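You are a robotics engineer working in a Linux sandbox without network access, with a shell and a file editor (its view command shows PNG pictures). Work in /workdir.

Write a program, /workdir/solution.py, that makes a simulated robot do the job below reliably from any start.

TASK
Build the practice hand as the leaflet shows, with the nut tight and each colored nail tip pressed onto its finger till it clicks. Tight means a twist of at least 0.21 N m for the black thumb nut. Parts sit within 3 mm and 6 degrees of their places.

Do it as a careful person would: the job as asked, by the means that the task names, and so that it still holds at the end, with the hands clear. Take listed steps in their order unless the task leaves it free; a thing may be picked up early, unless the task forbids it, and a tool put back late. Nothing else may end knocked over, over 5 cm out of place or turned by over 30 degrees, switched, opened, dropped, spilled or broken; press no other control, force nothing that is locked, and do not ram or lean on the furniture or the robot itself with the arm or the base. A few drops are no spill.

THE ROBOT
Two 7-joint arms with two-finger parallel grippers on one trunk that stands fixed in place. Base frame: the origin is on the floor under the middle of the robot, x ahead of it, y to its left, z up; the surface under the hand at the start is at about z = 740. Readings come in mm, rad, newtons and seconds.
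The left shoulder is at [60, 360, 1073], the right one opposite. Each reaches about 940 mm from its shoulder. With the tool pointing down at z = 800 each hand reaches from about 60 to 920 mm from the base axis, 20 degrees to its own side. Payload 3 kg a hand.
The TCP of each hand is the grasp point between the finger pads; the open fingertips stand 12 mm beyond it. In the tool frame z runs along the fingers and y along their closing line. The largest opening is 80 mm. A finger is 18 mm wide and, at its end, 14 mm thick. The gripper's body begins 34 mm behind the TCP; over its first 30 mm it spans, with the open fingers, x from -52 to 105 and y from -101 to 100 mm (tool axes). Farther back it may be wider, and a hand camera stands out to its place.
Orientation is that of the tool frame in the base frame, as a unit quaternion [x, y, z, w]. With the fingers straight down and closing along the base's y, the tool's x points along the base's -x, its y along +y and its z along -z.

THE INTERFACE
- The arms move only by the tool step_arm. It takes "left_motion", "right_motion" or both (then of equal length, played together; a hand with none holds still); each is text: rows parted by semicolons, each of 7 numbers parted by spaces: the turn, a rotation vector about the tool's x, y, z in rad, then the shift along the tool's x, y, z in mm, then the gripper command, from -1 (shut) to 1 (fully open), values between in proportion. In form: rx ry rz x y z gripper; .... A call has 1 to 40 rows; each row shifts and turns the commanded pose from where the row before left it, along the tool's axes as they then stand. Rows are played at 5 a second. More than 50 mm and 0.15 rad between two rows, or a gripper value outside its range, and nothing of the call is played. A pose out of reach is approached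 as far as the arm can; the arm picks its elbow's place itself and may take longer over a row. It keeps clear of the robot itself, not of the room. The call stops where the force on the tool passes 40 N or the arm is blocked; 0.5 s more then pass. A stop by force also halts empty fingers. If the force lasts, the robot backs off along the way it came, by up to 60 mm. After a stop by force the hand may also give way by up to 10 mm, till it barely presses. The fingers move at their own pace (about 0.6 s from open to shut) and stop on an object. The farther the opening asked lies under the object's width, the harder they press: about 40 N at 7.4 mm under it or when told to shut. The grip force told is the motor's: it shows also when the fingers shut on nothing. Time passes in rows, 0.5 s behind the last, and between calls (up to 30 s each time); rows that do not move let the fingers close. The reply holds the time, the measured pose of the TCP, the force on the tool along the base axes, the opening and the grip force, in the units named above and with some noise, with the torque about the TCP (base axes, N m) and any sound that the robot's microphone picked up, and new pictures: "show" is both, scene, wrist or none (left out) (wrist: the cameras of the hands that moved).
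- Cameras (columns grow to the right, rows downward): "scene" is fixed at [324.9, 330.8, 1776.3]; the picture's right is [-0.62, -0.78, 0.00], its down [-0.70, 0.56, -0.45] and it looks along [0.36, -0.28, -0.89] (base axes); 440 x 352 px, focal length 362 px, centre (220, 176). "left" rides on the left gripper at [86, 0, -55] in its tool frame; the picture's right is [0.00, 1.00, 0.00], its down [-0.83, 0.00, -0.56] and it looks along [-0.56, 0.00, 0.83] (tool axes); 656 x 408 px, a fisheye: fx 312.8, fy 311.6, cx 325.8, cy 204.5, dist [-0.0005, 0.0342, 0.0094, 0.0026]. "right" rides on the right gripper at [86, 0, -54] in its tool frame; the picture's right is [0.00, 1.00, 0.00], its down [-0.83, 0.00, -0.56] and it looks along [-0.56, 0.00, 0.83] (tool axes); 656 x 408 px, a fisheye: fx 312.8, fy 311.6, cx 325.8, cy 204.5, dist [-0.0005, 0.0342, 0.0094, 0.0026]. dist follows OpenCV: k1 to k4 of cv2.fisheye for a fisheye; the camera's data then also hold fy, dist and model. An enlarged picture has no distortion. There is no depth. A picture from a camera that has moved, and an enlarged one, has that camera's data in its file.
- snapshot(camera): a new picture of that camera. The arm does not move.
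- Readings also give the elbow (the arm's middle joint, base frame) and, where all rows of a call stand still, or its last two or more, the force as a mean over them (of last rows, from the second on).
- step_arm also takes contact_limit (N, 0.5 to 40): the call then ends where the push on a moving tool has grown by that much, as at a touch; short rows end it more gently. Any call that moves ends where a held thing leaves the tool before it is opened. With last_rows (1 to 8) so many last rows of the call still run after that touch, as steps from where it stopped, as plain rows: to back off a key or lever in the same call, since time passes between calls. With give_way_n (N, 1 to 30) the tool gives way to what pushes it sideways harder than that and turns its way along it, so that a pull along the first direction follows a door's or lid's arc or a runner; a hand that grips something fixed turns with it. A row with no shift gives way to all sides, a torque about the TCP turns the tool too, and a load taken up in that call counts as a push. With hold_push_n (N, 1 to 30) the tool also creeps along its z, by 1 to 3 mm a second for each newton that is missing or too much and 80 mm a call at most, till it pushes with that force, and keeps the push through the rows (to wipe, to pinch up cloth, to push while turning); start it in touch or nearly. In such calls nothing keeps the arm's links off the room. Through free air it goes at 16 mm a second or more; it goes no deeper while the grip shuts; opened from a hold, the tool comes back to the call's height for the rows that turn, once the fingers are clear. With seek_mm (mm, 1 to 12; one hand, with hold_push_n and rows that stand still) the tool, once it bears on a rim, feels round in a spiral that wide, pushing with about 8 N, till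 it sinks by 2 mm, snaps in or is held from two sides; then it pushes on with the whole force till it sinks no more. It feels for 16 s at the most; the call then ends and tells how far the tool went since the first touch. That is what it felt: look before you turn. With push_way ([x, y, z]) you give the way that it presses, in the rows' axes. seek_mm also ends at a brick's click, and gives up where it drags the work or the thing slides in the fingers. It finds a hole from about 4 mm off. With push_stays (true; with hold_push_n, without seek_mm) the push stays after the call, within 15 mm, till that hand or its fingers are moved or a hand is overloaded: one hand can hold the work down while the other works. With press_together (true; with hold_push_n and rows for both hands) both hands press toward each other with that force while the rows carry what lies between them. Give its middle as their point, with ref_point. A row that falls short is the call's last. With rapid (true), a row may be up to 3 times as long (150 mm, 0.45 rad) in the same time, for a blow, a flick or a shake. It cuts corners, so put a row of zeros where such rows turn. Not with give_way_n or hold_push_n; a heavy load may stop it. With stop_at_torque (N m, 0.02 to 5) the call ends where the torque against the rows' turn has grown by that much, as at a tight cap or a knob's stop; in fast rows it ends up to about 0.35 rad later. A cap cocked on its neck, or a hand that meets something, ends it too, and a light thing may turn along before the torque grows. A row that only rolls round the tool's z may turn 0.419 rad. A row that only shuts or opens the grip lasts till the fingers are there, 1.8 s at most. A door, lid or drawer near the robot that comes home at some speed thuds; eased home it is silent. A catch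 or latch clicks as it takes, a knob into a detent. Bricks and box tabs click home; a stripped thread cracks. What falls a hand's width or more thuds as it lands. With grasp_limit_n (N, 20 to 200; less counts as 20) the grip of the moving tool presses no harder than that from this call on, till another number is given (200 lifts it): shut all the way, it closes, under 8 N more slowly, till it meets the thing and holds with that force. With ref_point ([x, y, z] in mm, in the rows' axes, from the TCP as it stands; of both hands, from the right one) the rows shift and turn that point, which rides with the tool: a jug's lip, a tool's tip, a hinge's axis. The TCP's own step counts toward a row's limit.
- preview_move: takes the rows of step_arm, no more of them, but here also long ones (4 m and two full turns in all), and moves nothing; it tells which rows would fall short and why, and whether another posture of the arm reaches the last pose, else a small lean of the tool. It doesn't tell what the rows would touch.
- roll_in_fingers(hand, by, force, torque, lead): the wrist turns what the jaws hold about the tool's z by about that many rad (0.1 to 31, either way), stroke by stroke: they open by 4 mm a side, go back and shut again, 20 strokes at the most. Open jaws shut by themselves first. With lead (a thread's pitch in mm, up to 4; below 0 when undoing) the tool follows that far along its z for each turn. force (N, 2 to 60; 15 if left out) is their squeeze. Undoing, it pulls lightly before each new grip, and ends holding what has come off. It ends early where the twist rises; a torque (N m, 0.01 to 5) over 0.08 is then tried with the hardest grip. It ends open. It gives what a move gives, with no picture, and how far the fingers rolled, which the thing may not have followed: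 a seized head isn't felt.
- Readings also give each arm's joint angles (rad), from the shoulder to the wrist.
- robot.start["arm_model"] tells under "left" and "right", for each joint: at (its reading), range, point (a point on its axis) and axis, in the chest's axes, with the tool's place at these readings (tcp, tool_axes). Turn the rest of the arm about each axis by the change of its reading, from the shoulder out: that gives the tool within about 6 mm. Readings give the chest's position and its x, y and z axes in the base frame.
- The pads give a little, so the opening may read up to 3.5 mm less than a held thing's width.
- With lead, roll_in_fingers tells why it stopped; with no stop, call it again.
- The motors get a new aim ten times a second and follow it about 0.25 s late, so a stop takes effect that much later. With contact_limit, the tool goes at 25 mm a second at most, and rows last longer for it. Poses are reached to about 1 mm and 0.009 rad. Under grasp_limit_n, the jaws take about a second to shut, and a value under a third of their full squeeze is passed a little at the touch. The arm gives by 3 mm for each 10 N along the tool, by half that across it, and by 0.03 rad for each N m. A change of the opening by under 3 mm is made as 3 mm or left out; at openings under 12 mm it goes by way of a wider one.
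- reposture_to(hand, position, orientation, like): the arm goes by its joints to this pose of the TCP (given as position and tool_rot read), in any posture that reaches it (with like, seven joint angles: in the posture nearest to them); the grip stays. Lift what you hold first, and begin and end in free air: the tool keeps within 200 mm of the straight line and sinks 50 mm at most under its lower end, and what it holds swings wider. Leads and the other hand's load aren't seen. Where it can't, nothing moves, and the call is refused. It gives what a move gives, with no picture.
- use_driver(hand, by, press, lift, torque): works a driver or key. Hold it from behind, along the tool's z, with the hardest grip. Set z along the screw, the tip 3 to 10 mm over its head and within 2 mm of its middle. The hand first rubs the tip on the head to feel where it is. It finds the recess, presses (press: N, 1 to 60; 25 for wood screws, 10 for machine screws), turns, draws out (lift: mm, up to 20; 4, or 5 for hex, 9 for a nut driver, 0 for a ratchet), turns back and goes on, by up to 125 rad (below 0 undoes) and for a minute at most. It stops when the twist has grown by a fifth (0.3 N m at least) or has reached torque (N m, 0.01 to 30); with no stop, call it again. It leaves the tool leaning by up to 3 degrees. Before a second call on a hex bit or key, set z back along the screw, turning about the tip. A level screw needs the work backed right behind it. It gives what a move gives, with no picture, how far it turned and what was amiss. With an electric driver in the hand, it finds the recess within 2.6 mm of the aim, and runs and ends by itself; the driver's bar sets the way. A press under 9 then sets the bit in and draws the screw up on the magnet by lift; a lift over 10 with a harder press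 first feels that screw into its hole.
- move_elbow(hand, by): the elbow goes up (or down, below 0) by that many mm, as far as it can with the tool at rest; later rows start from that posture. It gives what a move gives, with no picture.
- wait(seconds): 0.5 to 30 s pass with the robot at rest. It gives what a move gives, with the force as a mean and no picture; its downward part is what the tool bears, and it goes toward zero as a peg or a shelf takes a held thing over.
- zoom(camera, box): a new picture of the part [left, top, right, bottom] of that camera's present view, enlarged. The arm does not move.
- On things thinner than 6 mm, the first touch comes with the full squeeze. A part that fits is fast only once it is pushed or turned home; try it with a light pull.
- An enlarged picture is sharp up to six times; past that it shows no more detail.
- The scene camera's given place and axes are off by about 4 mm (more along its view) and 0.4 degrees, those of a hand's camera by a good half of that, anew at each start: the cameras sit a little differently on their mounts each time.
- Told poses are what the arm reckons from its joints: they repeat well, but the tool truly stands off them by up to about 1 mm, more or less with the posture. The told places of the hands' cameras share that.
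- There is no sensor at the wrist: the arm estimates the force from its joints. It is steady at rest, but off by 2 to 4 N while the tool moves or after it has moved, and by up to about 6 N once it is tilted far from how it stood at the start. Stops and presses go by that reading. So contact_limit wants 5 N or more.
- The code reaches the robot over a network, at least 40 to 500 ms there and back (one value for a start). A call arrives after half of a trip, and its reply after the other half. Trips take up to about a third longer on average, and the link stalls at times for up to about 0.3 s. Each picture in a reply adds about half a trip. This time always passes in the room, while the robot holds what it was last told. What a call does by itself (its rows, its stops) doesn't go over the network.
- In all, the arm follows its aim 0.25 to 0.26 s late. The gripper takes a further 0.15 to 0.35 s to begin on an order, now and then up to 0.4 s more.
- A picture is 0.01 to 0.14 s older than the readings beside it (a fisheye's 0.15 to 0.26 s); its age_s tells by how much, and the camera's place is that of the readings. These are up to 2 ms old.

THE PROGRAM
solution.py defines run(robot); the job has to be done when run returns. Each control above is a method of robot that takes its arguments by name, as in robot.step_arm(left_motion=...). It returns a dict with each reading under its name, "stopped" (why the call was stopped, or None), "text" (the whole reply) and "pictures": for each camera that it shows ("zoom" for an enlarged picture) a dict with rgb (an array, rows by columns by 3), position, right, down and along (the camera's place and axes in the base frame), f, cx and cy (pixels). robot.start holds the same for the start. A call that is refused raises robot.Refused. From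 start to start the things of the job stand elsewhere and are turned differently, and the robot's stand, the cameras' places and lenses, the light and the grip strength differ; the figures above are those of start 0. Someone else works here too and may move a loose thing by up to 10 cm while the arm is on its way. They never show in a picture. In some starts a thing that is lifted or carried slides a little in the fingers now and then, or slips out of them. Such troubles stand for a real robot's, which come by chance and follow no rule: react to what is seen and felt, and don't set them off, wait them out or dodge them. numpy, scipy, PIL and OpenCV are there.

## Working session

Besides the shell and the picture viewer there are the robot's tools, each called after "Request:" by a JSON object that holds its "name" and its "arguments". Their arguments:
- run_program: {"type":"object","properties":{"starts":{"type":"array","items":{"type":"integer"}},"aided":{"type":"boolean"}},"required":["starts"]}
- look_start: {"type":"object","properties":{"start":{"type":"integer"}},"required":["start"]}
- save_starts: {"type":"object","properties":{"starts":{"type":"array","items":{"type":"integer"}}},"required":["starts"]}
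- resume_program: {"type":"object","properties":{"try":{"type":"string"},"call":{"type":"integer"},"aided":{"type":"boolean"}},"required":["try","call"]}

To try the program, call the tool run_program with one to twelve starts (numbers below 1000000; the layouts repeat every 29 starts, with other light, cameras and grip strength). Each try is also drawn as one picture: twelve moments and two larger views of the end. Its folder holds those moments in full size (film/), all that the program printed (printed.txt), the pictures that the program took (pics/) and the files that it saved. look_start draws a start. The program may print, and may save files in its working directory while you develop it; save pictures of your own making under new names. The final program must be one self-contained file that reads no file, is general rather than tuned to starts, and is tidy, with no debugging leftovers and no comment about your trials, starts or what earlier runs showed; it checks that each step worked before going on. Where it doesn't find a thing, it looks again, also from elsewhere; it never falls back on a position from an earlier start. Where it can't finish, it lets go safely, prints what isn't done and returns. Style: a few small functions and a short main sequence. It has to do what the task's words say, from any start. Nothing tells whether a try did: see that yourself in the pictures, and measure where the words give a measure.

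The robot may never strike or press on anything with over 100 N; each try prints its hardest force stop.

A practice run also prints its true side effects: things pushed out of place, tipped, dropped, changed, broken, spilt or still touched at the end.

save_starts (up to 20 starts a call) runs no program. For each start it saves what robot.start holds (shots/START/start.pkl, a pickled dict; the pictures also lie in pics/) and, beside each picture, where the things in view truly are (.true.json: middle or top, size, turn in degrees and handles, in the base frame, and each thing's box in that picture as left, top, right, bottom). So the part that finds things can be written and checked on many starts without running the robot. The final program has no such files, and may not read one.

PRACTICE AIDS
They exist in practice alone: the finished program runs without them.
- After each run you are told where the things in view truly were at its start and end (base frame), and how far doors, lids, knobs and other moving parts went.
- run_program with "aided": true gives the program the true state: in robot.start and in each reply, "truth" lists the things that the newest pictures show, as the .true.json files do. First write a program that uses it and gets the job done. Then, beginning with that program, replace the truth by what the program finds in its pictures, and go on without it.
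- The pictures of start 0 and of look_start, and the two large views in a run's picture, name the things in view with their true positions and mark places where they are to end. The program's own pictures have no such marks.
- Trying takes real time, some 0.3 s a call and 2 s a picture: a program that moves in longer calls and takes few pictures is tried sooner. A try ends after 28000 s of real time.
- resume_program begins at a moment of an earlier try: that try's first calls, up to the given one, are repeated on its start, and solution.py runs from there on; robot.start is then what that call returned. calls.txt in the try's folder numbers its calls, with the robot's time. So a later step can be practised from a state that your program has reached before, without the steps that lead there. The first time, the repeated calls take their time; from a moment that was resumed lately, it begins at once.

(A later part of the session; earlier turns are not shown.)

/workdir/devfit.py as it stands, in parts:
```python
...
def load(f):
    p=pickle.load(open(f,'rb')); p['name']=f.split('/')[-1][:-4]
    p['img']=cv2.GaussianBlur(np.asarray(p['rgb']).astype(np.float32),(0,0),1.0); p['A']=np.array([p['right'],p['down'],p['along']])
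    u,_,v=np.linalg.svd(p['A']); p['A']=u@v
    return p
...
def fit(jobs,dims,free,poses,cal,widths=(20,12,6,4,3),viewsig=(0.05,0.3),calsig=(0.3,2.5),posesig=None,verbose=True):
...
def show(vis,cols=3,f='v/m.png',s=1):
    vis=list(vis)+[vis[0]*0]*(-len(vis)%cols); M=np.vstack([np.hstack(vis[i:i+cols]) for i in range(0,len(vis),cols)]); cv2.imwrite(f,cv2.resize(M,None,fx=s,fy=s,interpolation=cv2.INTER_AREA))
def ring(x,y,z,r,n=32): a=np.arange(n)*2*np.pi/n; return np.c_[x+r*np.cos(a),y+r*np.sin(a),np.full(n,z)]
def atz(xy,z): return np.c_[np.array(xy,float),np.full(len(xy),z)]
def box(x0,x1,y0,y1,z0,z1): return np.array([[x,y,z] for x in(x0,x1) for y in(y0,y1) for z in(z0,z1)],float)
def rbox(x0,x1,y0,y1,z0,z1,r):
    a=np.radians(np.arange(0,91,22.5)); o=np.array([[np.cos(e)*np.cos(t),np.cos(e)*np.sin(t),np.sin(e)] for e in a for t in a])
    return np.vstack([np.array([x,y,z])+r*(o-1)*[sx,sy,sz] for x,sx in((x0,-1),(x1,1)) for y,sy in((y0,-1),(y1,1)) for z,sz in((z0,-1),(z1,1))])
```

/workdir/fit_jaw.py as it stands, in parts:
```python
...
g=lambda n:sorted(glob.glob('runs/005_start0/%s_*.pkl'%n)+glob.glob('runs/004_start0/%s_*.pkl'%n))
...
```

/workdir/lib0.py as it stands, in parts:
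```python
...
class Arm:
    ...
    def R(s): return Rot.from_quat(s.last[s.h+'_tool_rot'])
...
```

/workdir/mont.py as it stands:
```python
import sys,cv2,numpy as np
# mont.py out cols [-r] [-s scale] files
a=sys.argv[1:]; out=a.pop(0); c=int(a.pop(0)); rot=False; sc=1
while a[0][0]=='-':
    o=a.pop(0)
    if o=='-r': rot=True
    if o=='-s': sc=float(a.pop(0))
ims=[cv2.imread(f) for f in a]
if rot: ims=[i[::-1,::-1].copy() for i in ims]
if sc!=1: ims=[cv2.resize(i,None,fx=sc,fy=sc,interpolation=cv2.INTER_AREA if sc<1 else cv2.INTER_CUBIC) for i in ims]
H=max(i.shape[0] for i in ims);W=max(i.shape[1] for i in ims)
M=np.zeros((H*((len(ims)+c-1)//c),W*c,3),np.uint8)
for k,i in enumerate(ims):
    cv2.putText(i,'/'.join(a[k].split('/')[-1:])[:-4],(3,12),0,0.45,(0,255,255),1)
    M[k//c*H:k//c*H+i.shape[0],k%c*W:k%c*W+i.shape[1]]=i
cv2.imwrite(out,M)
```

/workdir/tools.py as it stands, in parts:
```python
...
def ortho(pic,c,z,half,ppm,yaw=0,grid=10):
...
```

View /workdir/v/m.png

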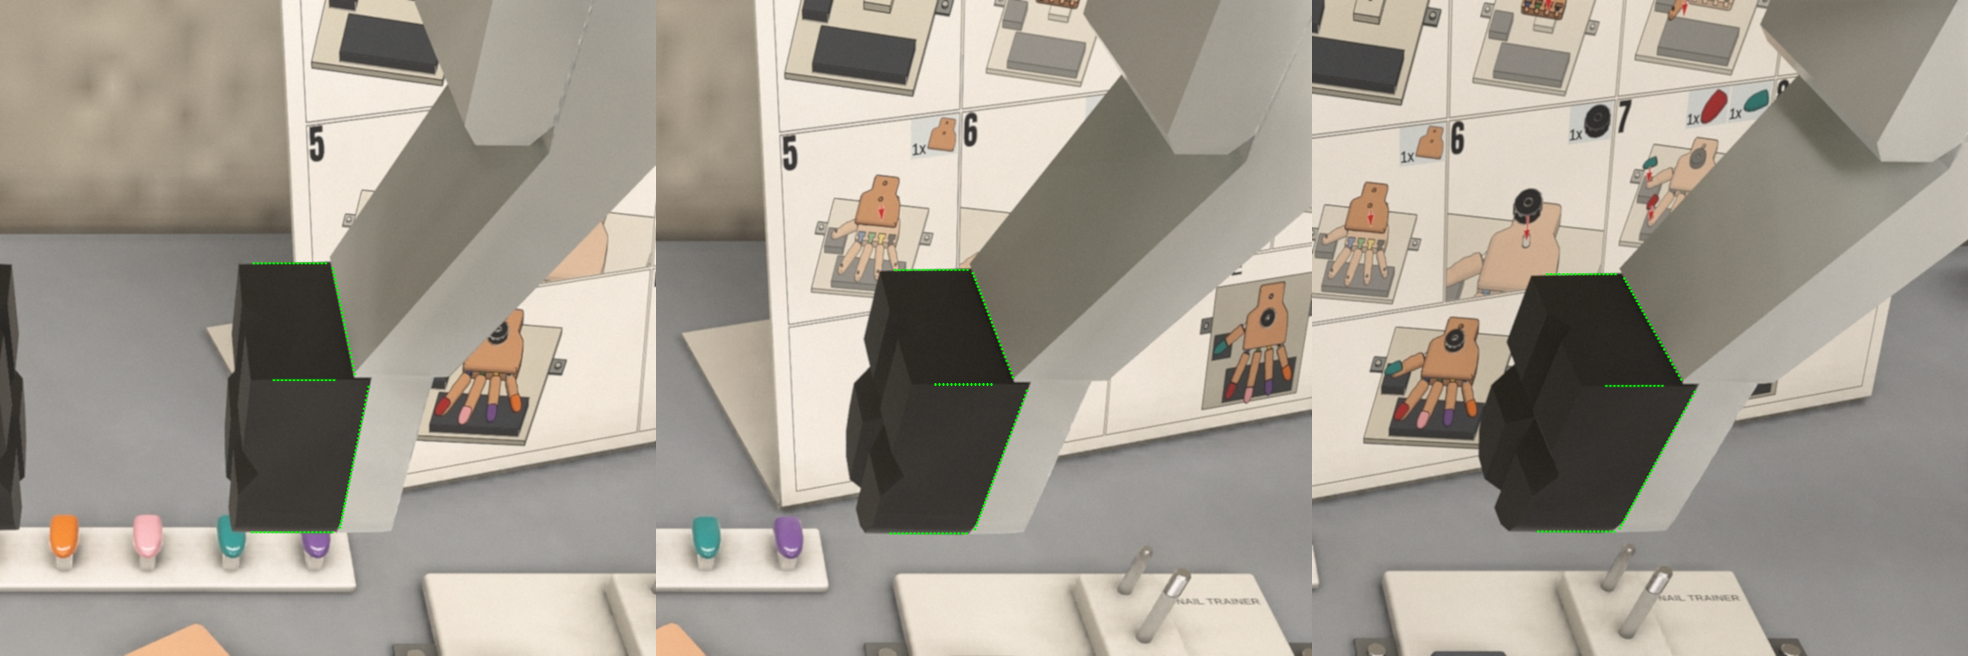

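```bash
cd /workdir; python - <<'E'
from tools import *
for s in range(6):
    d=load(f'shots/{s}/start.pkl')
    for h in('left','right'):
        p=d['pictures'][h]; R=Rot.from_quat(d[h+'_tool_rot']); print(s,h,R.inv().apply(p['position']-d[h+'_position']).round(1),R.inv().apply(p['along']).round(3),p['f'],p['fy'],p['cx'],p['cy'],p['dist'],p['rgb'].shape)
E
cat > fit_stand.py <<'E'
from devfit import *
import fit_palm as fp
from fit_jaw import g
def cyl(x,r,z0,z1,rt,ch): return np.vstack([ring(x,0,z0,r),ring(x,0,z1-ch,r),ring(x,0,z1,rt)])
def rb(x0,x1,y0,y1,z0,z1,r):
    B=rbox(x0,x1,y0,y1,z0-r,z1,r); B[:,2]=np.maximum(B[:,2],z0); return B
def stand(d):
    return [('solid',np.vstack([ring(0,0,0,d['sr']),ring(0,0,d['sh']-d['sc'],d['sr2']),ring(0,0,d['sh'],d['st'])])),('solid',cyl(34,d['pr'],0,d['ph'],d['pt'],d['pc'])),
      ('solidz',rb(d['ax0'],d['ax1'],d['ay0'],d['ay1'],d['pz']+2,d['az'],d['ar'])),('solidz',rb(d['bx0'],d['bx1'],d['by0'],d['by1'],d['pz']+2,d['az'],d['ar'])),
      ('solidz',rb(d['x0'],d['x1'],d['y0'],d['y1'],-17,d['pz'],d['r'])),('block',box(-26,46,-20,20,-10,0))]
D=dict(sr=3.8,sr2=3.9,sh=43.6,st=2.7,sc=2,pr=3.5,ph=28.3,pt=2.1,pc=2.5,ax0=-127.5,ax1=-72,ay0=-72,ay1=72,az=4.5,ar=3,bx0=-54,bx1=-14,by0=66,by1=104,pz=-10,x0=-132,x1=62,y0=-84,y1=111.5,r=2)
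if __name__=='__main__':
    C=pickle.load(open('calL2.pkl','rb')); C['R']=np.array([-0.1,-0.22,0.16,-2.22,-1.31,-0.6])
    P={'palm':np.array([647.34,338.46,755.93,31.7])}; DD=dict(fp.D,**D); DD.update(nw=4.45,hw=7.45,h0=-37.5,h1=-27.55)
    jobs=[(load(f),fp.palm,'palm','L') for f in g('palm')]
    jobs+=[(load(f),stand,'standL','L') for f in g('standL')+g('standLw')]+[(load(f),stand,'standR','R') for f in g('standR')+g('standRw')+g('stand')]
    P['standL']=np.array([690.5,111,759.5,0.]);P['standR']=np.array([690.9,110,757.9,0.])
    d,P,C,E,vis=fit(jobs,DD,[],P,C,widths=(12,8,6))
    d,P,C,E,vis=fit(jobs,DD,[k for k in D if k!='pz'],P,C,widths=(12,8,6,4,3,3))
    show([vis[13],vis[18],vis[30]]); pickle.dump((d,P,C),open('stand.pkl','wb'))
E
python fit_stand.py
```

```text
0 left [ 86.    0.5 -54.3] [-0.563 -0.     0.827] 312.8 311.6 325.8 204.5 [-0.0005  0.0342  0.0094  0.0026] (408, 656, 3)
0 right [ 85.3   0.  -55.4] [-0.562 -0.001  0.827] 312.8 311.6 325.8 204.5 [-0.0005  0.0342  0.0094  0.0026] (408, 656, 3)
1 left [ 85.3  -0.4 -53.9] [-0.562 -0.001  0.827] 312.8 311.6 325.8 204.5 [-0.0005  0.0342  0.0094  0.0026] (408, 656, 3)
1 right [ 85.7   0.1 -55.5] [-0.561 -0.001  0.828] 312.8 311.6 325.8 204.5 [-0.0005  0.0342  0.0094  0.0026] (408, 656, 3)
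2 left [ 85.4  -0.6 -54.2] [-0.561 -0.002  0.828] 312.8 311.6 325.8 204.5 [-0.0005  0.0342  0.0094  0.0026] (408, 656, 3)
2 right [ 85.9   0.  -55.2] [-0.562 -0.001  0.827] 312.8 311.6 325.8 204.5 [-0.0005  0.0342  0.0094  0.0026] (408, 656, 3)
3 left [ 85.1   0.2 -53.8] [-0.562  0.     0.827] 312.8 311.6 325.8 204.5 [-0.0005  0.0342  0.0094  0.0026] (408, 656, 3)
3 right [ 85.8  -0.  -55.4] [-0.562 -0.001  0.827] 312.8 311.6 325.8 204.5 [-0.0005  0.0342  0.0094  0.0026] (408, 656, 3)
4 left [ 86.2  -0.3 -53.9] [-0.561 -0.001  0.828] 312.8 311.6 325.8 204.5 [-0.0005  0.0342  0.0094  0.0026] (408, 656, 3)
4 right [ 85.6   0.1 -55.7] [-0.561 -0.001  0.828] 312.8 311.6 325.8 204.5 [-0.0005  0.0342  0.0094  0.0026] (408, 656, 3)
5 left [ 86.1  -0.7 -53.7] [-0.563  0.002  0.826] 312.8 311.6 325.8 204.5 [-0.0005  0.0342  0.0094  0.0026] (408, 656, 3)
5 right [ 85.8   0.5 -55.3] [-0.564  0.001  0.826] 312.8 311.6 325.8 204.5 [-0.0005  0.0342  0.0094  0.0026] (408, 656, 3)
n 9283 med 0.31 inl 0.81
{}
{'palm': array([647.32, 338.51, 755.36,  31.65]), 'standL': array([690.31, 110.9 , 757.47,  -0.04]), 'standR': array([690.94, 109.92, 763.19,   0.36])}
{'L': array([-0.  ,  0.19, -0.02, -0.64, -0.92,  4.2 ]), 'R': array([-0.46,  0.03, -0.51, -3.11,  0.94, -6.41])}
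view err rms [0.02 0.01 0.01 0.09 0.17 0.2 ]
n 9656 med 0.15 inl 0.94
{'sr': 3.78, 'sr2': 3.97, 'sh': 43.46, 'st': 2.96, 'sc': 1.38, 'pr': 3.46, 'ph': 25.12, 'pt': 3.51, 'pc': -1.53, 'ax0': -127.66, 'ax1': -71.9, 'ay0': -71.92, 'ay1': 71.86, 'az': 4.64, 'ar': 3.16, 'bx0': -53.8, 'bx1': -14.07, 'by0': 65.93, 'by1': 103.88, 'x0': -132.79, 'x1': 62.2, 'y0': -84.12, 'y1': 112.07, 'r': 5.53}
{'palm': array([647.34, 338.5 , 755.37,  31.69]), 'standL': array([690.56, 110.9 , 758.62,   0.02]), 'standR': array([691.16, 109.8 , 762.16,  -0.15])}
{'L': array([ 0.1 ,  0.17, -0.08, -0.55, -0.55,  4.14]), 'R': array([-0.14, -0.13,  0.02, -2.66,  1.11, -4.56])}
view err rms [0.01 0.01 0.01 0.06 0.09 0.12]
```

View /workdir/v/m.png

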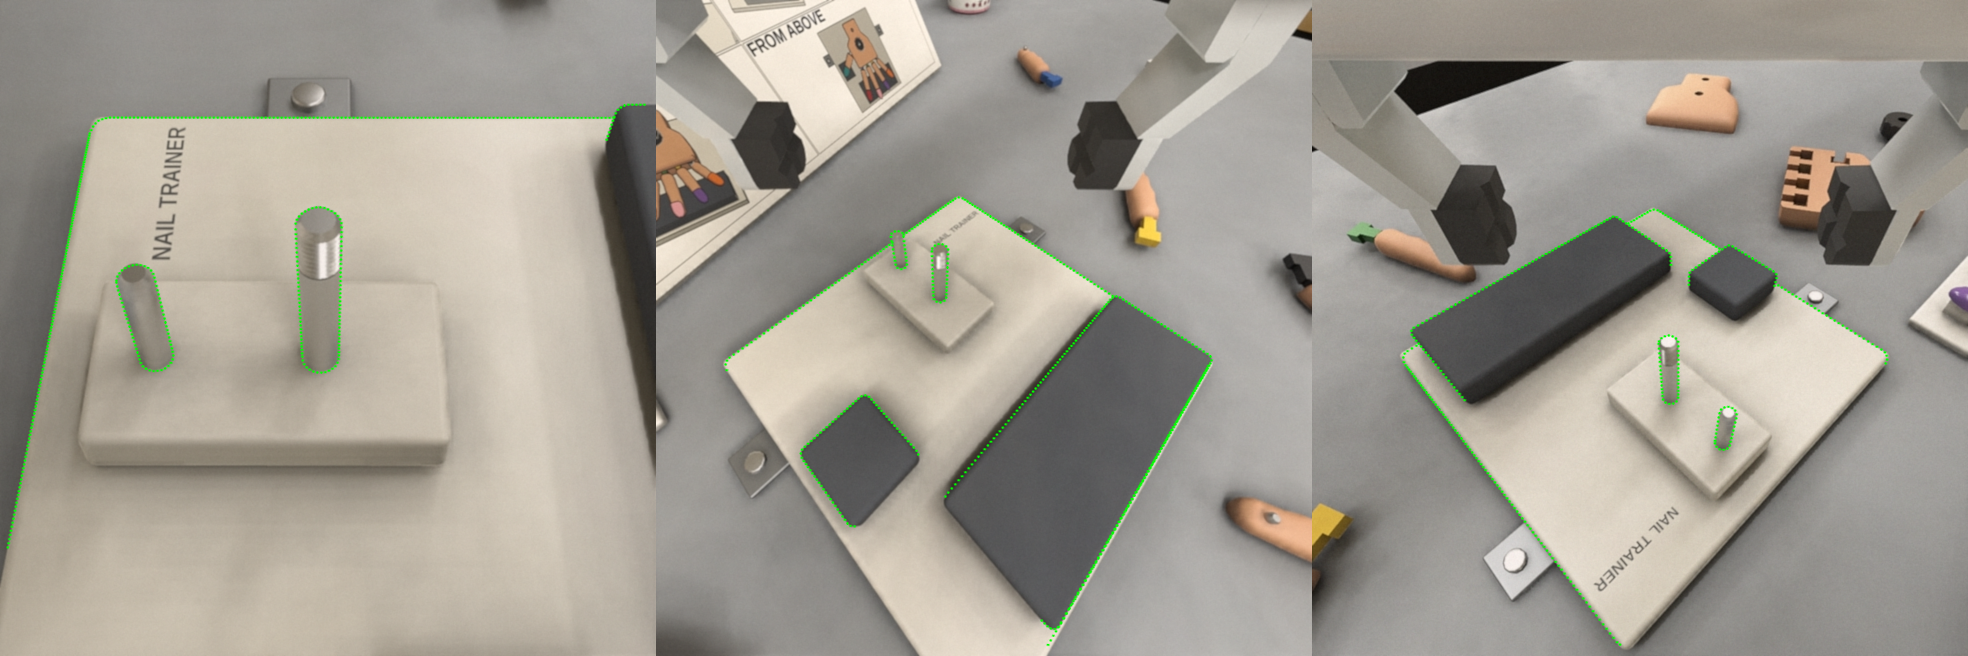

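```bash
cd /workdir; python - <<'E'
from tools import *
import glob
np.set_printoptions(precision=2,suppress=True,linewidth=200)
for n in ('palm','standL','standR','index','middle'):
  for f in sorted(glob.glob(f'runs/005_start0/{n}_*.pkl')):
    p=load(f); R=Rot.from_quat(p['rot']); print(f[16:],R.inv().apply(p['position']-p['tcp']),R.inv().apply(p['along'])*100,R.inv().apply(p['right'])*100,np.array(p['joints']))
E
d=runs/005_start0; python mont.py v/m.png 4 -r -s 0.75 $d/nail_{90,45,0,-45,-90,-135,-180}.png
```

```text
palm_-120.pkl [ 86.01  -0.62 -53.78] [-56.22   0.01  82.71] [  0.02 100.01   0.  ] [-0.35  0.51  0.37  2.04 -0.29  0.64 -1.88]
palm_-170.pkl [ 84.93  -0.4  -53.77] [-56.22  -0.07  82.7 ] [ -0.16 100.    -0.03] [-0.48  0.56  0.53  2.01 -0.45  0.68 -2.64]
palm_-60.pkl [ 86.26  -0.39 -53.68] [-56.35   0.06  82.61] [ -0.09 100.    -0.13] [-0.16  0.46  0.18  2.09 -0.14  0.6  -0.93]
palm_-90.pkl [ 86.47  -0.64 -54.06] [-56.12  -0.03  82.77] [ -0.06 100.    -0.01] [-0.27  0.48  0.29  2.06 -0.21  0.62 -1.42]
palm_0.pkl [ 86.1   0.3 -53.7] [-56.25  -0.01  82.69] [  0.01 100.     0.03] [ 0.04  0.45 -0.01  2.1   0.01  0.59  0.03]
palm_30.pkl [ 85.85   0.64 -53.99] [-56.18  -0.08  82.72] [ -0.06 100.01   0.05] [ 0.14  0.45 -0.1   2.1   0.07  0.6   0.52]
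palm_90.pkl [ 85.23   0.46 -53.74] [-56.33  -0.04  82.62] [ -0.04 100.     0.01] [ 0.33  0.49 -0.28  2.06  0.23  0.63  1.46]
standL_-135.pkl [ 85.55  -1.02 -54.11] [-56.11   0.1   82.77] [  0.12 100.    -0.04] [-0.45  0.99  1.03  1.6  -0.93  1.11 -1.52]
standL_-180.pkl [ 85.21  -0.6  -53.96] [-56.22  -0.1   82.71] [ -0.05 100.     0.1 ] [-0.44  1.08  1.11  1.54 -1.03  1.18 -2.28]
standL_-45.pkl [ 86.45  -0.23 -54.06] [-56.24   0.03  82.68] [  0.01 100.    -0.03] [-0.37  0.79  0.85  1.75 -0.72  0.95 -0.01]
standL_-90.pkl [ 86.3  -0.7 -53.6] [-56.25   0.02  82.67] [  0.02 100.    -0.01] [-0.43  0.89  0.95  1.68 -0.83  1.03 -0.76]
standL_0.pkl [ 86.53   0.65 -53.61] [-56.34  -0.19  82.62] [ -0.19 100.     0.11] [-0.25  0.72  0.73  1.76 -0.59  0.9   0.74]
standL_45.pkl [ 85.73   0.87 -53.64] [-56.26   0.08  82.67] [ -0.09 100.    -0.17] [-0.1   0.69  0.59  1.72 -0.49  0.88  1.48]
standR_-45.pkl [ 85.28   0.39 -55.7 ] [-56.18  -0.14  82.73] [ -0.12 100.     0.09] [ 0.68  1.02 -0.02  0.98  0.02  1.13  1.44]
standR_0.pkl [ 85.5   -0.01 -55.5 ] [-56.23  -0.03  82.69] [  0.   100.     0.04] [ 0.6   0.95  0.1   1.11 -0.09  1.09  0.7 ]
standR_135.pkl [ 85.93  -0.21 -55.51] [-56.29  -0.07  82.65] [ -0.09 100.     0.02] [ 0.4   1.12  0.44  0.87 -0.41  1.23 -1.6 ]
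standR_180.pkl [ 85.8   -0.16 -55.8 ] [-56.2   -0.07  82.71] [ -0.11 100.     0.01] [ 0.45  1.26  0.5   0.62 -0.49  1.34 -2.39]
standR_45.pkl [ 85.32  -0.2  -55.53] [-56.23  -0.05  82.69] [ -0.02 100.     0.05] [ 0.5   0.94  0.23  1.14 -0.21  1.08 -0.06]
standR_90.pkl [ 85.68   0.12 -55.38] [-56.2   -0.02  82.72] [ -0.07 100.    -0.  ] [ 0.42  1.    0.34  1.06 -0.32  1.13 -0.82]
index_-122.pkl [ 85.81   0.16 -55.4 ] [-56.26   0.03  82.68] [ -0.03 100.01  -0.06] [ 0.33  1.19 -0.24  0.82  0.24  1.15  1.89]
index_-32.pkl [ 85.4    0.22 -55.99] [-56.19  -0.05  82.72] [ -0.19 100.    -0.06] [ 0.25  1.14 -0.07  0.9   0.08  1.11  0.74]
index_148.pkl [ 85.79  -0.23 -55.48] [-56.2    0.13  82.71] [ -0.01 100.    -0.18] [ 0.03  1.22  0.37  0.8  -0.38  1.17 -2.26]
index_58.pkl [ 85.34   0.03 -55.68] [-56.22  -0.14  82.69] [ -0.08 100.     0.11] [ 0.12  1.15  0.15  0.89 -0.16  1.11 -0.76]
middle_-69.pkl [ 85.63  -0.22 -55.69] [-56.24   0.04  82.68] [ -0.06 100.    -0.08] [ 1.01  0.53 -0.2   2.02  0.17  0.61  1.9 ]
middle_111.pkl [ 85.56  -0.23 -55.84] [-56.24  -0.06  82.69] [ -0.11 100.     0.  ] [ 0.42  0.55  0.37  2.03 -0.35  0.61 -0.9 ]
middle_156.pkl [ 86.09  -0.03 -55.44] [-56.27  -0.17  82.67] [ -0.24 100.     0.05] [ 0.28  0.6   0.52  2.   -0.48  0.65 -1.62]
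middle_21.pkl [ 85.42   0.15 -55.29] [-56.13  -0.04  82.76] [  0.04 100.     0.06] [ 0.71  0.52  0.1   2.04 -0.08  0.59  0.49]
```

View /workdir/v/m.png

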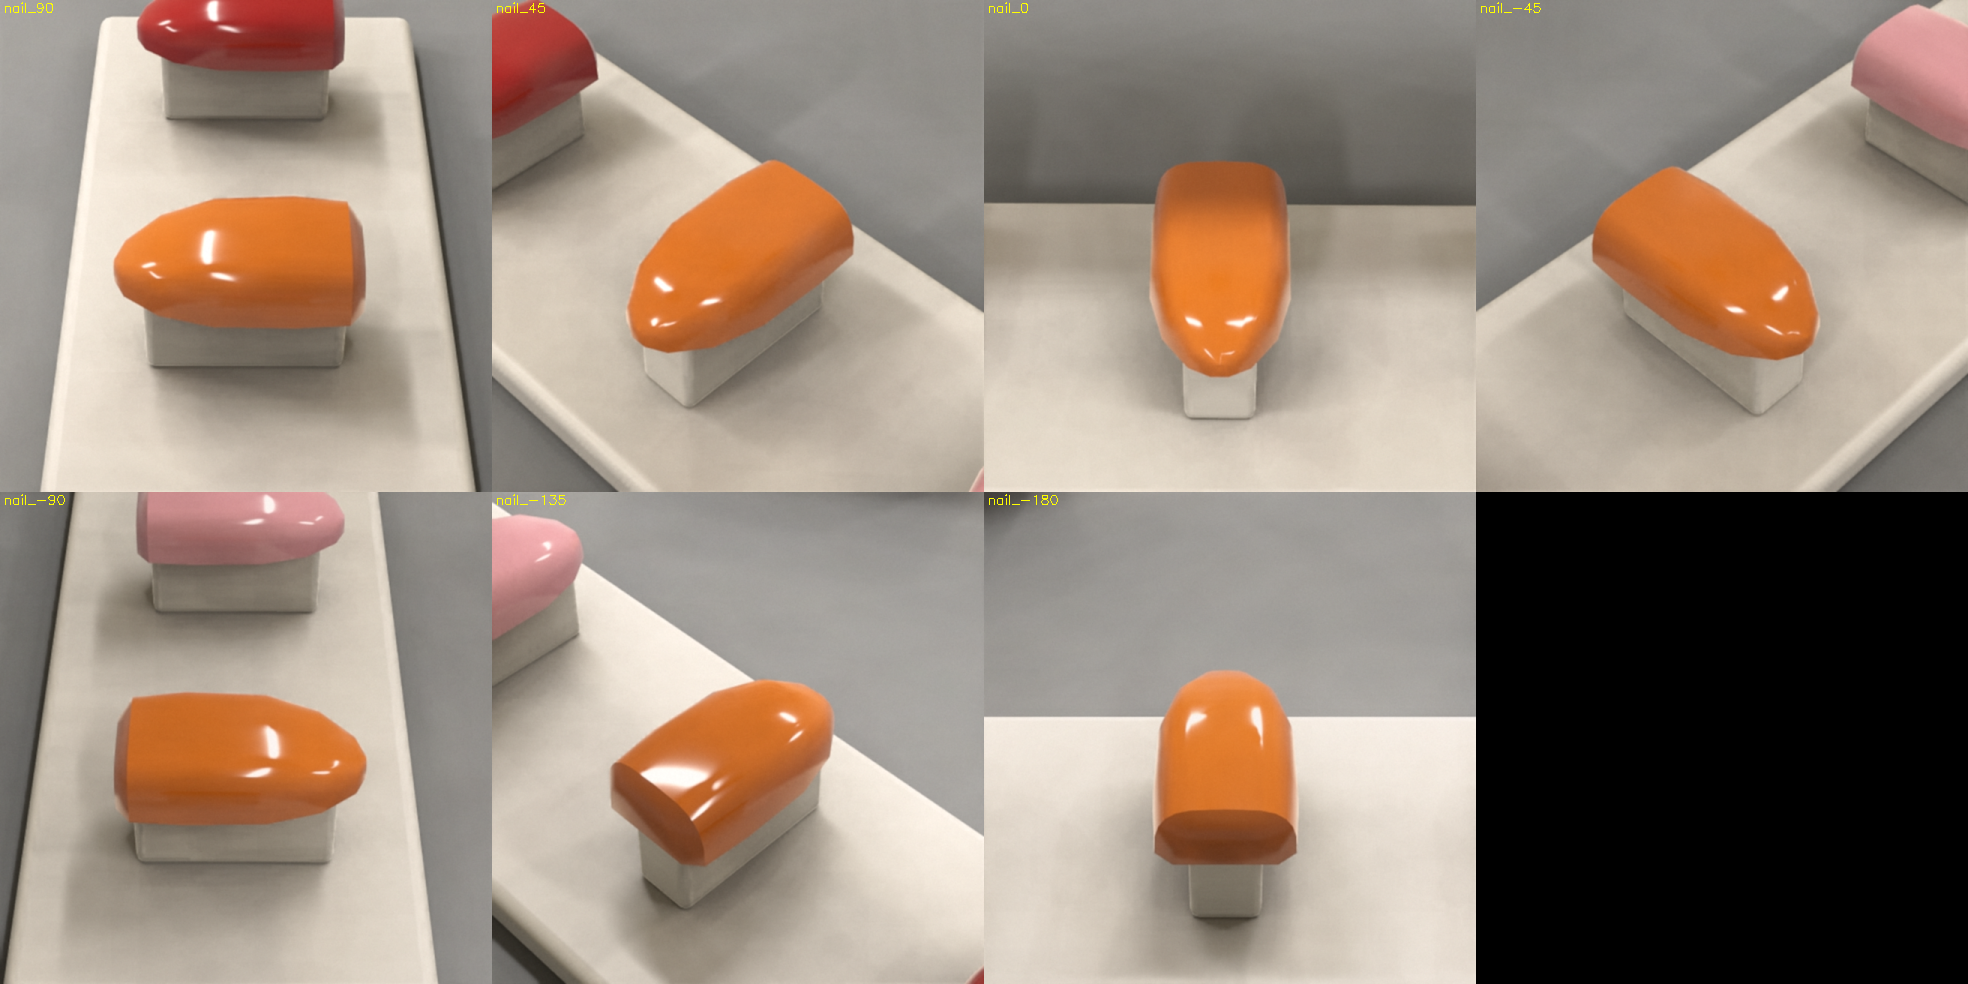

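```bash
cd /workdir; cat >> devfit.py <<'E'
MOUNT=np.array([85.6,0,-54.5]); s_,c_=0.5623,0.8269
MA=np.array([[0,1,0],[-c_,0,-s_],[-s_,0,c_]]); MA/=np.linalg.norm(MA,axis=1)[:,None]
def rehome(p):
    if 'tcp' in p:
        R=p['A'].T@MA; p['position']=p['tcp']+R@MOUNT
    return p
E
python - <<'E'
from devfit import *
import fit_palm as fp, fit_stand as fs
g=lambda n:sorted(glob.glob('runs/005_start0/%s_*.pkl'%n))
d,P,C=pickle.load(open('stand.pkl','rb'))
for f_ in (lambda p:p,rehome):
    jobs=[(f_(load(f)),fp.palm,'palm','L') for f in g('palm')]
    jobs+=[(f_(load(f)),fs.stand,'standL','L') for f in g('standL')+g('standLw')]+[(f_(load(f)),fs.stand,'standR','R') for f in g('standR')+g('standRw')]
    _,_,_,E,vis=fit(jobs,d,[],P,C,widths=(12,8,6,4,3,3))
    print(E[:13,3:].T)
E
grep -h "tool_rot\|_position" runs/00[345]*/printed.txt | head
```

```text
n 7771 med 0.14 inl 0.94
{}
{'palm': array([647.28, 338.48, 758.38,  31.77]), 'standL': array([690.57, 110.89, 761.69,   0.1 ]), 'standR': array([691.2 , 109.81, 757.49,  -0.21])}
{'L': array([ 0.12,  0.21, -0.15, -0.66,  1.25,  1.63]), 'R': array([-0.13, -0.15,  0.06, -2.61, -1.47, -0.73])}
view err rms [0.01 0.01 0.   0.06 0.07 0.07]
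[[-0.05 -0.03  0.02 -0.04 -0.04 -0.02 -0.02 -0.03  0.09  0.02  0.04  0.04 -0.01]
 [ 0.08 -0.06  0.01  0.07 -0.1   0.06  0.08 -0.03 -0.   -0.15  0.11  0.07 -0.07]
 [ 0.05 -0.11 -0.12  0.13  0.05  0.05  0.06 -0.04  0.05  0.05 -0.07 -0.02 -0.01]]
n 7783 med 0.14 inl 0.94
{}
{'palm': array([647.8 , 338.  , 760.36,  31.79]), 'standL': array([691.21, 110.35, 763.65,   0.13]), 'standR': array([690.98, 109.78, 757.04,  -0.15])}
{'L': array([ 0.12,  0.22, -0.17, -0.78,  1.92,  0.49]), 'R': array([-0.13, -0.12,  0.01, -2.75, -1.15, -1.2 ])}
view err rms [0.01 0.01 0.   0.06 0.07 0.06]
[[ 0.08  0.06 -0.06 -0.1  -0.11 -0.03 -0.03 -0.    0.04 -0.01  0.06  0.    0.08]
 [-0.06  0.14  0.13 -0.13 -0.06  0.13  0.13  0.03 -0.06 -0.01  0.01 -0.05 -0.09]
 [ 0.02  0.07 -0.04 -0.07  0.15 -0.01  0.07 -0.09 -0.03 -0.02 -0.02 -0.    0.09]]
```

```bash
cd /workdir; python - <<'E'
from tools import *
d='runs/004_start0/'
ims=[]
for n,c,y in [('ring',[648,-68],35),('little',[518,-66],-120),('middle',[476,71],111),('thumb',[714,-290],-86),('index',[836,-197],58)]:
    p=load(d+n+'_top.pkl'); p['position']=p['position']+np.array([-2.6,-1.3,-1])@np.array([p['right'],p['down'],p['along']])
    a=ortho(p,c,751,55,8,y+90)[300:580]
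    p=load(d+n+'_a.pkl'); p['position']=p['position']+np.array([-2.6,-1.3,-1])@np.array([p['right'],p['down'],p['along']])
    ims.append(np.hstack([a,ortho(p,c,751,55,8,y+90)[300:580]]))
cv2.imwrite('v/m.png',np.vstack(ims))
E
```

```text
(no output)
```

View /workdir/v/m.png

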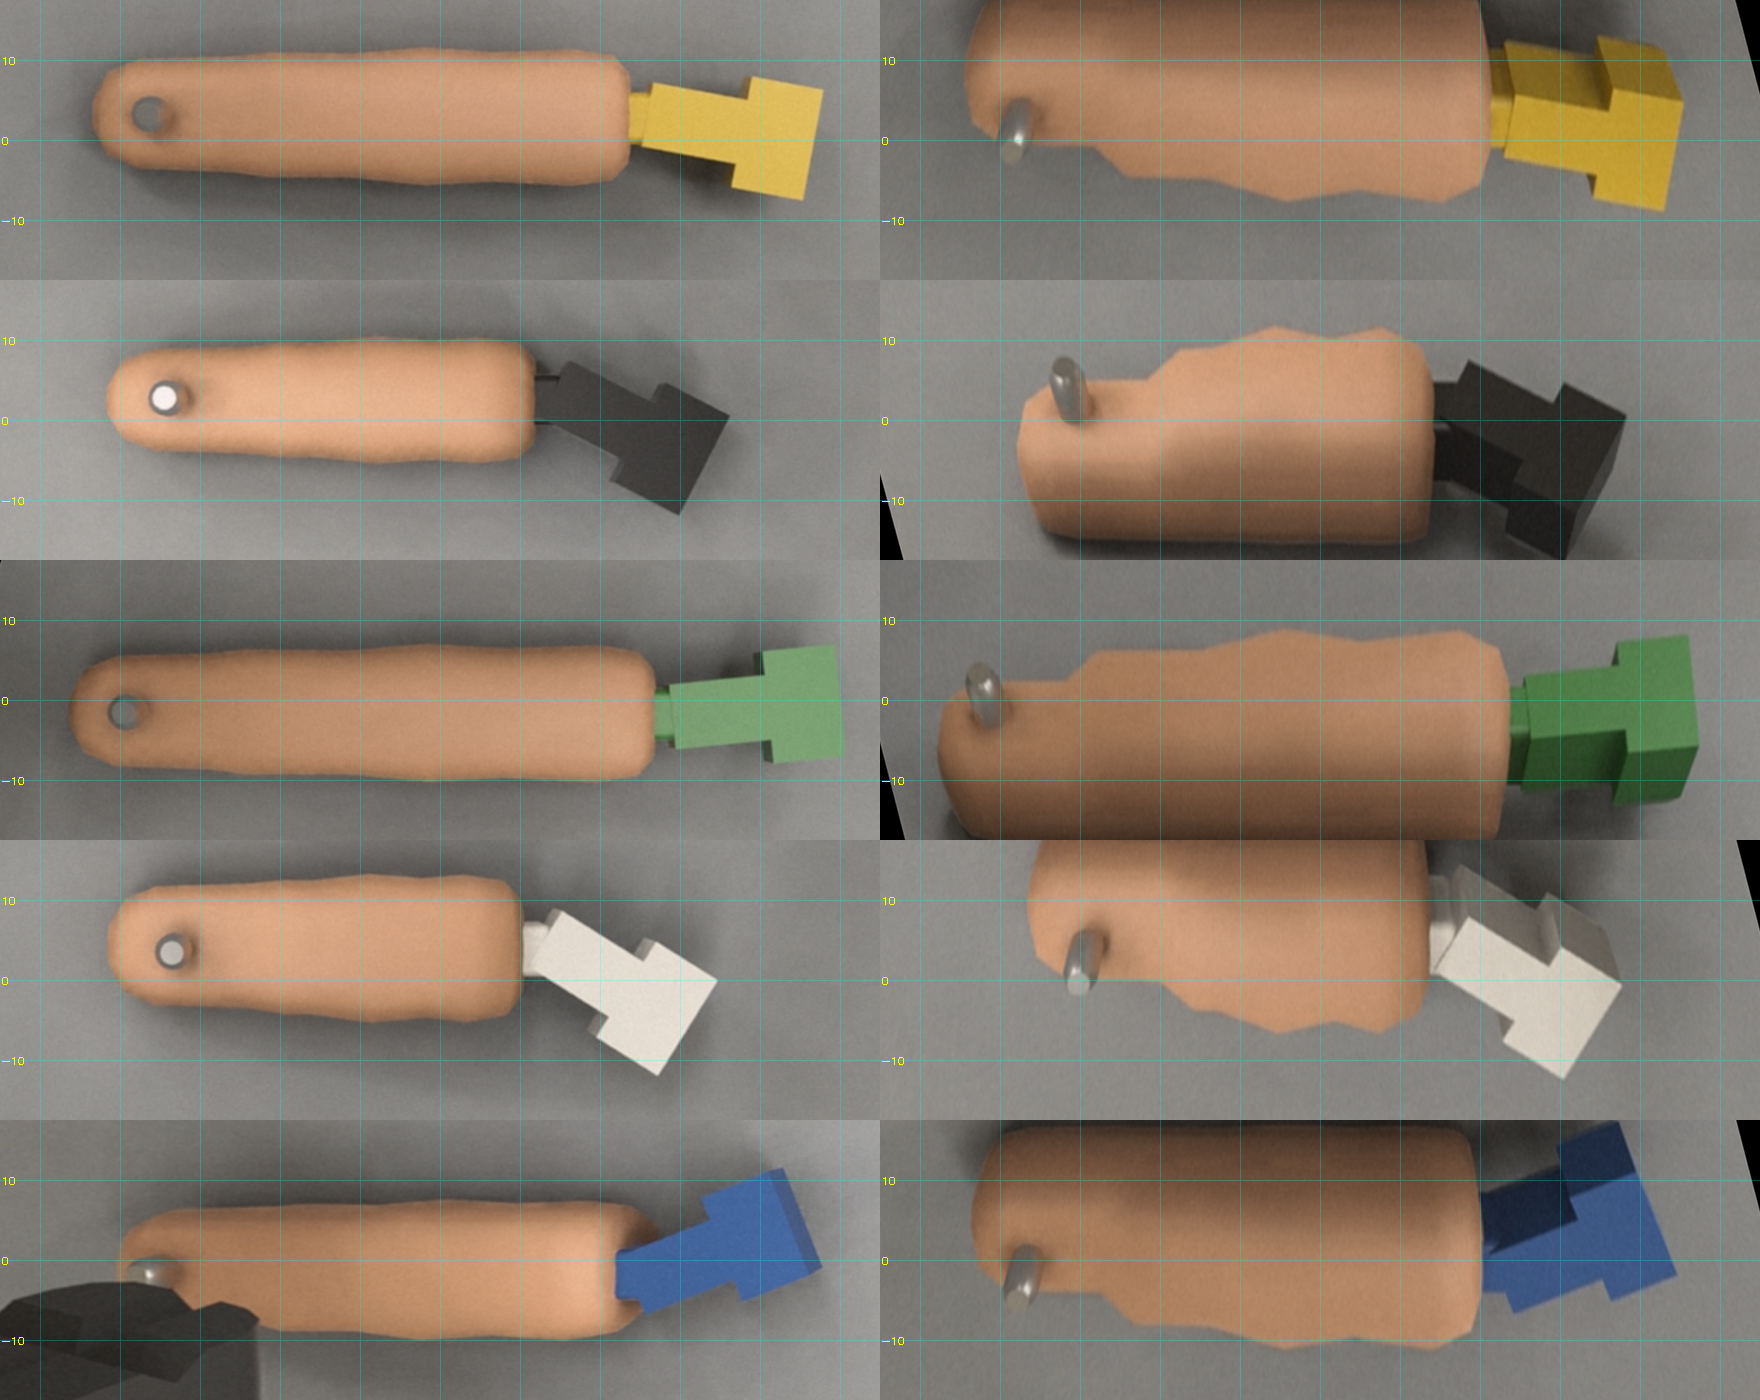

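```bash
cd /workdir; cat > fit_fing.py <<'E'
from devfit import *
g=lambda n:sorted(glob.glob('runs/005_start0/%s_*.pkl'%n))
def sect(x,w,z0,z1,e,n=24):
    a=np.arange(n)*2*np.pi/n; c,s=np.cos(a),np.sin(a)
    return np.c_[np.full(n,x),w*np.sign(c)*abs(c)**e,(z0+z1)/2+(z1-z0)/2*np.sign(s)*abs(s)**e]
def finger(n):
    def f(d):
        L,W,H,e=d[n+'L'],d[n+'W'],d[n+'H'],d['e']; R=Rot.from_euler('z',-d[n+'a'],degrees=True)
        hw,nw,x0,x1=d['hw'],d['nw'],d['x0'],d['x1']
        T=atz([(1,nw),(x0,nw),(x0,hw),(x1,hw),(x1,-hw),(x0,-hw),(x0,-nw),(1,-nw)],d['tz'])
        P=[('line',R.apply(T)),('solid',R.apply(box(x0,x1,-hw,hw,d['tb'],d['tz']))),('block',R.apply(box(0,x0+1,-nw,nw,d['tb'],d['tz'])))]
        px=-L+d[n+'p']; P+=[('solid',np.vstack([ring(px,0,d['bed'],d['pr'],16),ring(px,0,d['pz']-1,d['pr'],16),ring(px,0,d['pz'],d['pt'],16)]))]
        s0=-d['s0']
        main=np.vstack([sect(s0,W*d['k0'],1.5,H*d['k1'],e),sect(s0-2,W*d['k2'],0.3,H*.97,e),sect(s0-7,W,0,H,e),sect(s0-.4*L,W,0,H,e),sect(-L+d['s3'],W*d['k3'],0,H*d['k4'],e)])
        tip=np.vstack([sect(-L+d['s3']+3,W*d['k3'],0,d['bed'],e),sect(-L+6,W*d['k5'],0,d['bed'],e),sect(-L+2,W*d['k6'],d['u0'],d['bed']-d['u1'],e),sect(-L,W*.25,d['u2'],d['bed']-d['u3'],e)])
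        return P+[('solid',main),('solid',tip)]
    return f
D=dict(e=.7,hw=7,nw=4,x0=12,x1=21,tz=12,tb=4,bed=12.5,pr=2,pz=18,pt=1.4,s0=2.5,k0=.7,k1=.85,k2=.92,k3=.92,k4=.85,s3=21,k5=.8,k6=.6,u0=1,u1=1,u2=3,u3=3)
F=dict(ring=(69.5,8.4,10,7,[648,-68],125,(25.8,3)),little=(56,7.8,28,7,[518,-66],-30,(7,3)),middle=(75,8.5,-5,7,[476,71],201,(28.8,-1.7)),thumb=(54.5,9.2,32,8,[714,-290],4,(3.5,4)),index=(66,8.5,-22,7,[836,-197],148,(23.5,-1.3)))
P={}
for n,(L,W,a,p,c,y,o) in F.items():
    D.update({n+'L':L,n+'W':W,n+'a':a,n+'p':p,n+'H':17}); 
    o={'ring':(26,3),'little':(14,2.7),'middle':(29,-1.7),'thumb':(12.8,4),'index':(23,-1.3)}[n]
    P[n]=np.r_[np.array([*c,740])+Rot.from_euler('z',y,degrees=True).apply([*o,0]),y]
FN={n:finger(n) for n in F}
if __name__=='__main__':
    C={'R':np.array([-0.13,-0.12,0.01,-2.75,-1.15,-1.2])}
    jobs=[(rehome(load(f)),FN[n],n,'R') for n in F for f in g(n)]
    for f in sorted(glob.glob('runs/004_start0/*_a.pkl')):
        n=f.split('/')[-1][:-6]
        if n in F: jobs.append((load(f),FN[n],n,'R'))
    d,P,C,E,vis=fit(jobs,D,[],P,C,widths=(20,16,12,8),calsig=(.2,1.5))
    d,P,C,E,vis=fit(jobs,D,list(D),P,C,widths=(10,8,6,4,3,3))
    show([vis[i] for i in (0,5,10,15,20,24)]); pickle.dump((d,P,C),open('fing.pkl','wb'))
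E
time python fit_fing.py
```

```text
n 4898 med 1.64 inl 0.34
{}
{'ring': array([633.2 , -49.34, 740.78, 125.61]), 'little': array([532.84, -70.92, 740.72, -29.56]), 'middle': array([451.15,  61.56, 740.8 , 202.15]), 'thumb': array([ 728.53, -285.09,  741.48,    5.93]), 'index': array([ 818.5 , -182.86,  740.8 ,  147.4 ])}
{'R': array([-0.15,  0.29, -0.79, -3.8 ,  0.85, -3.8 ])}
view err rms [0.03 0.03 0.02 0.28 0.37 0.13]
n 4520 med 0.31 inl 0.79
{'e': 0.73, 'hw': 7.12, 'nw': 4.11, 'x0': 9.06, 'x1': 18.25, 'tz': 13.67, 'tb': 7.46, 'bed': 12.46, 'pr': 1.88, 'pz': 17.65, 'pt': 1.28, 's0': 5.1, 'k0': 0.77, 'k1': 0.74, 'k2': 0.95, 'k3': 0.91, 'k4': 0.9, 's3': 20.5, 'k5': 0.84, 'k6': 0.67, 'u0': -0.46, 'u1': 0.34, 'u2': 9.78, 'u3': 1.87, 'ringL': 73.88, 'ringW': 8.65, 'ringa': 9.95, 'ringp': 7.88, 'ringH': 16.84, 'littleL': 60.41, 'littleW': 7.94, 'littlea': 37.21, 'littlep': 6.3, 'littleH': 16.79, 'middleL': 79.6, 'middleW': 8.68, 'middlea': -6.04, 'middlep': 7.54, 'middleH': 16.89, 'thumbL': 58.5, 'thumbW': 9.21, 'thumba': 31.93, 'thumbp': 8.48, 'thumbH': 16.65, 'indexL': 71.2, 'indexW': 8.68, 'indexa': -22.0, 'indexp': 8.2, 'indexH': 16.88}
{'ring': array([631.9 , -46.3 , 743.46, 124.62]), 'little': array([536.85, -73.2 , 743.38, -30.09]), 'middle': array([448.08,  60.28, 743.43, 200.87]), 'thumb': array([ 732.53, -286.14,  743.36,    4.04]), 'index': array([ 815.45, -181.4 ,  743.41,  147.81])}
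{'R': array([ 0.07,  0.04, -0.14, -3.26,  3.88, -9.51])}
view err rms [0.01 0.01 0.   0.1  0.08 0.04]
real	0m6.403s
user	0m9.372s
sys	0m0.188s
```

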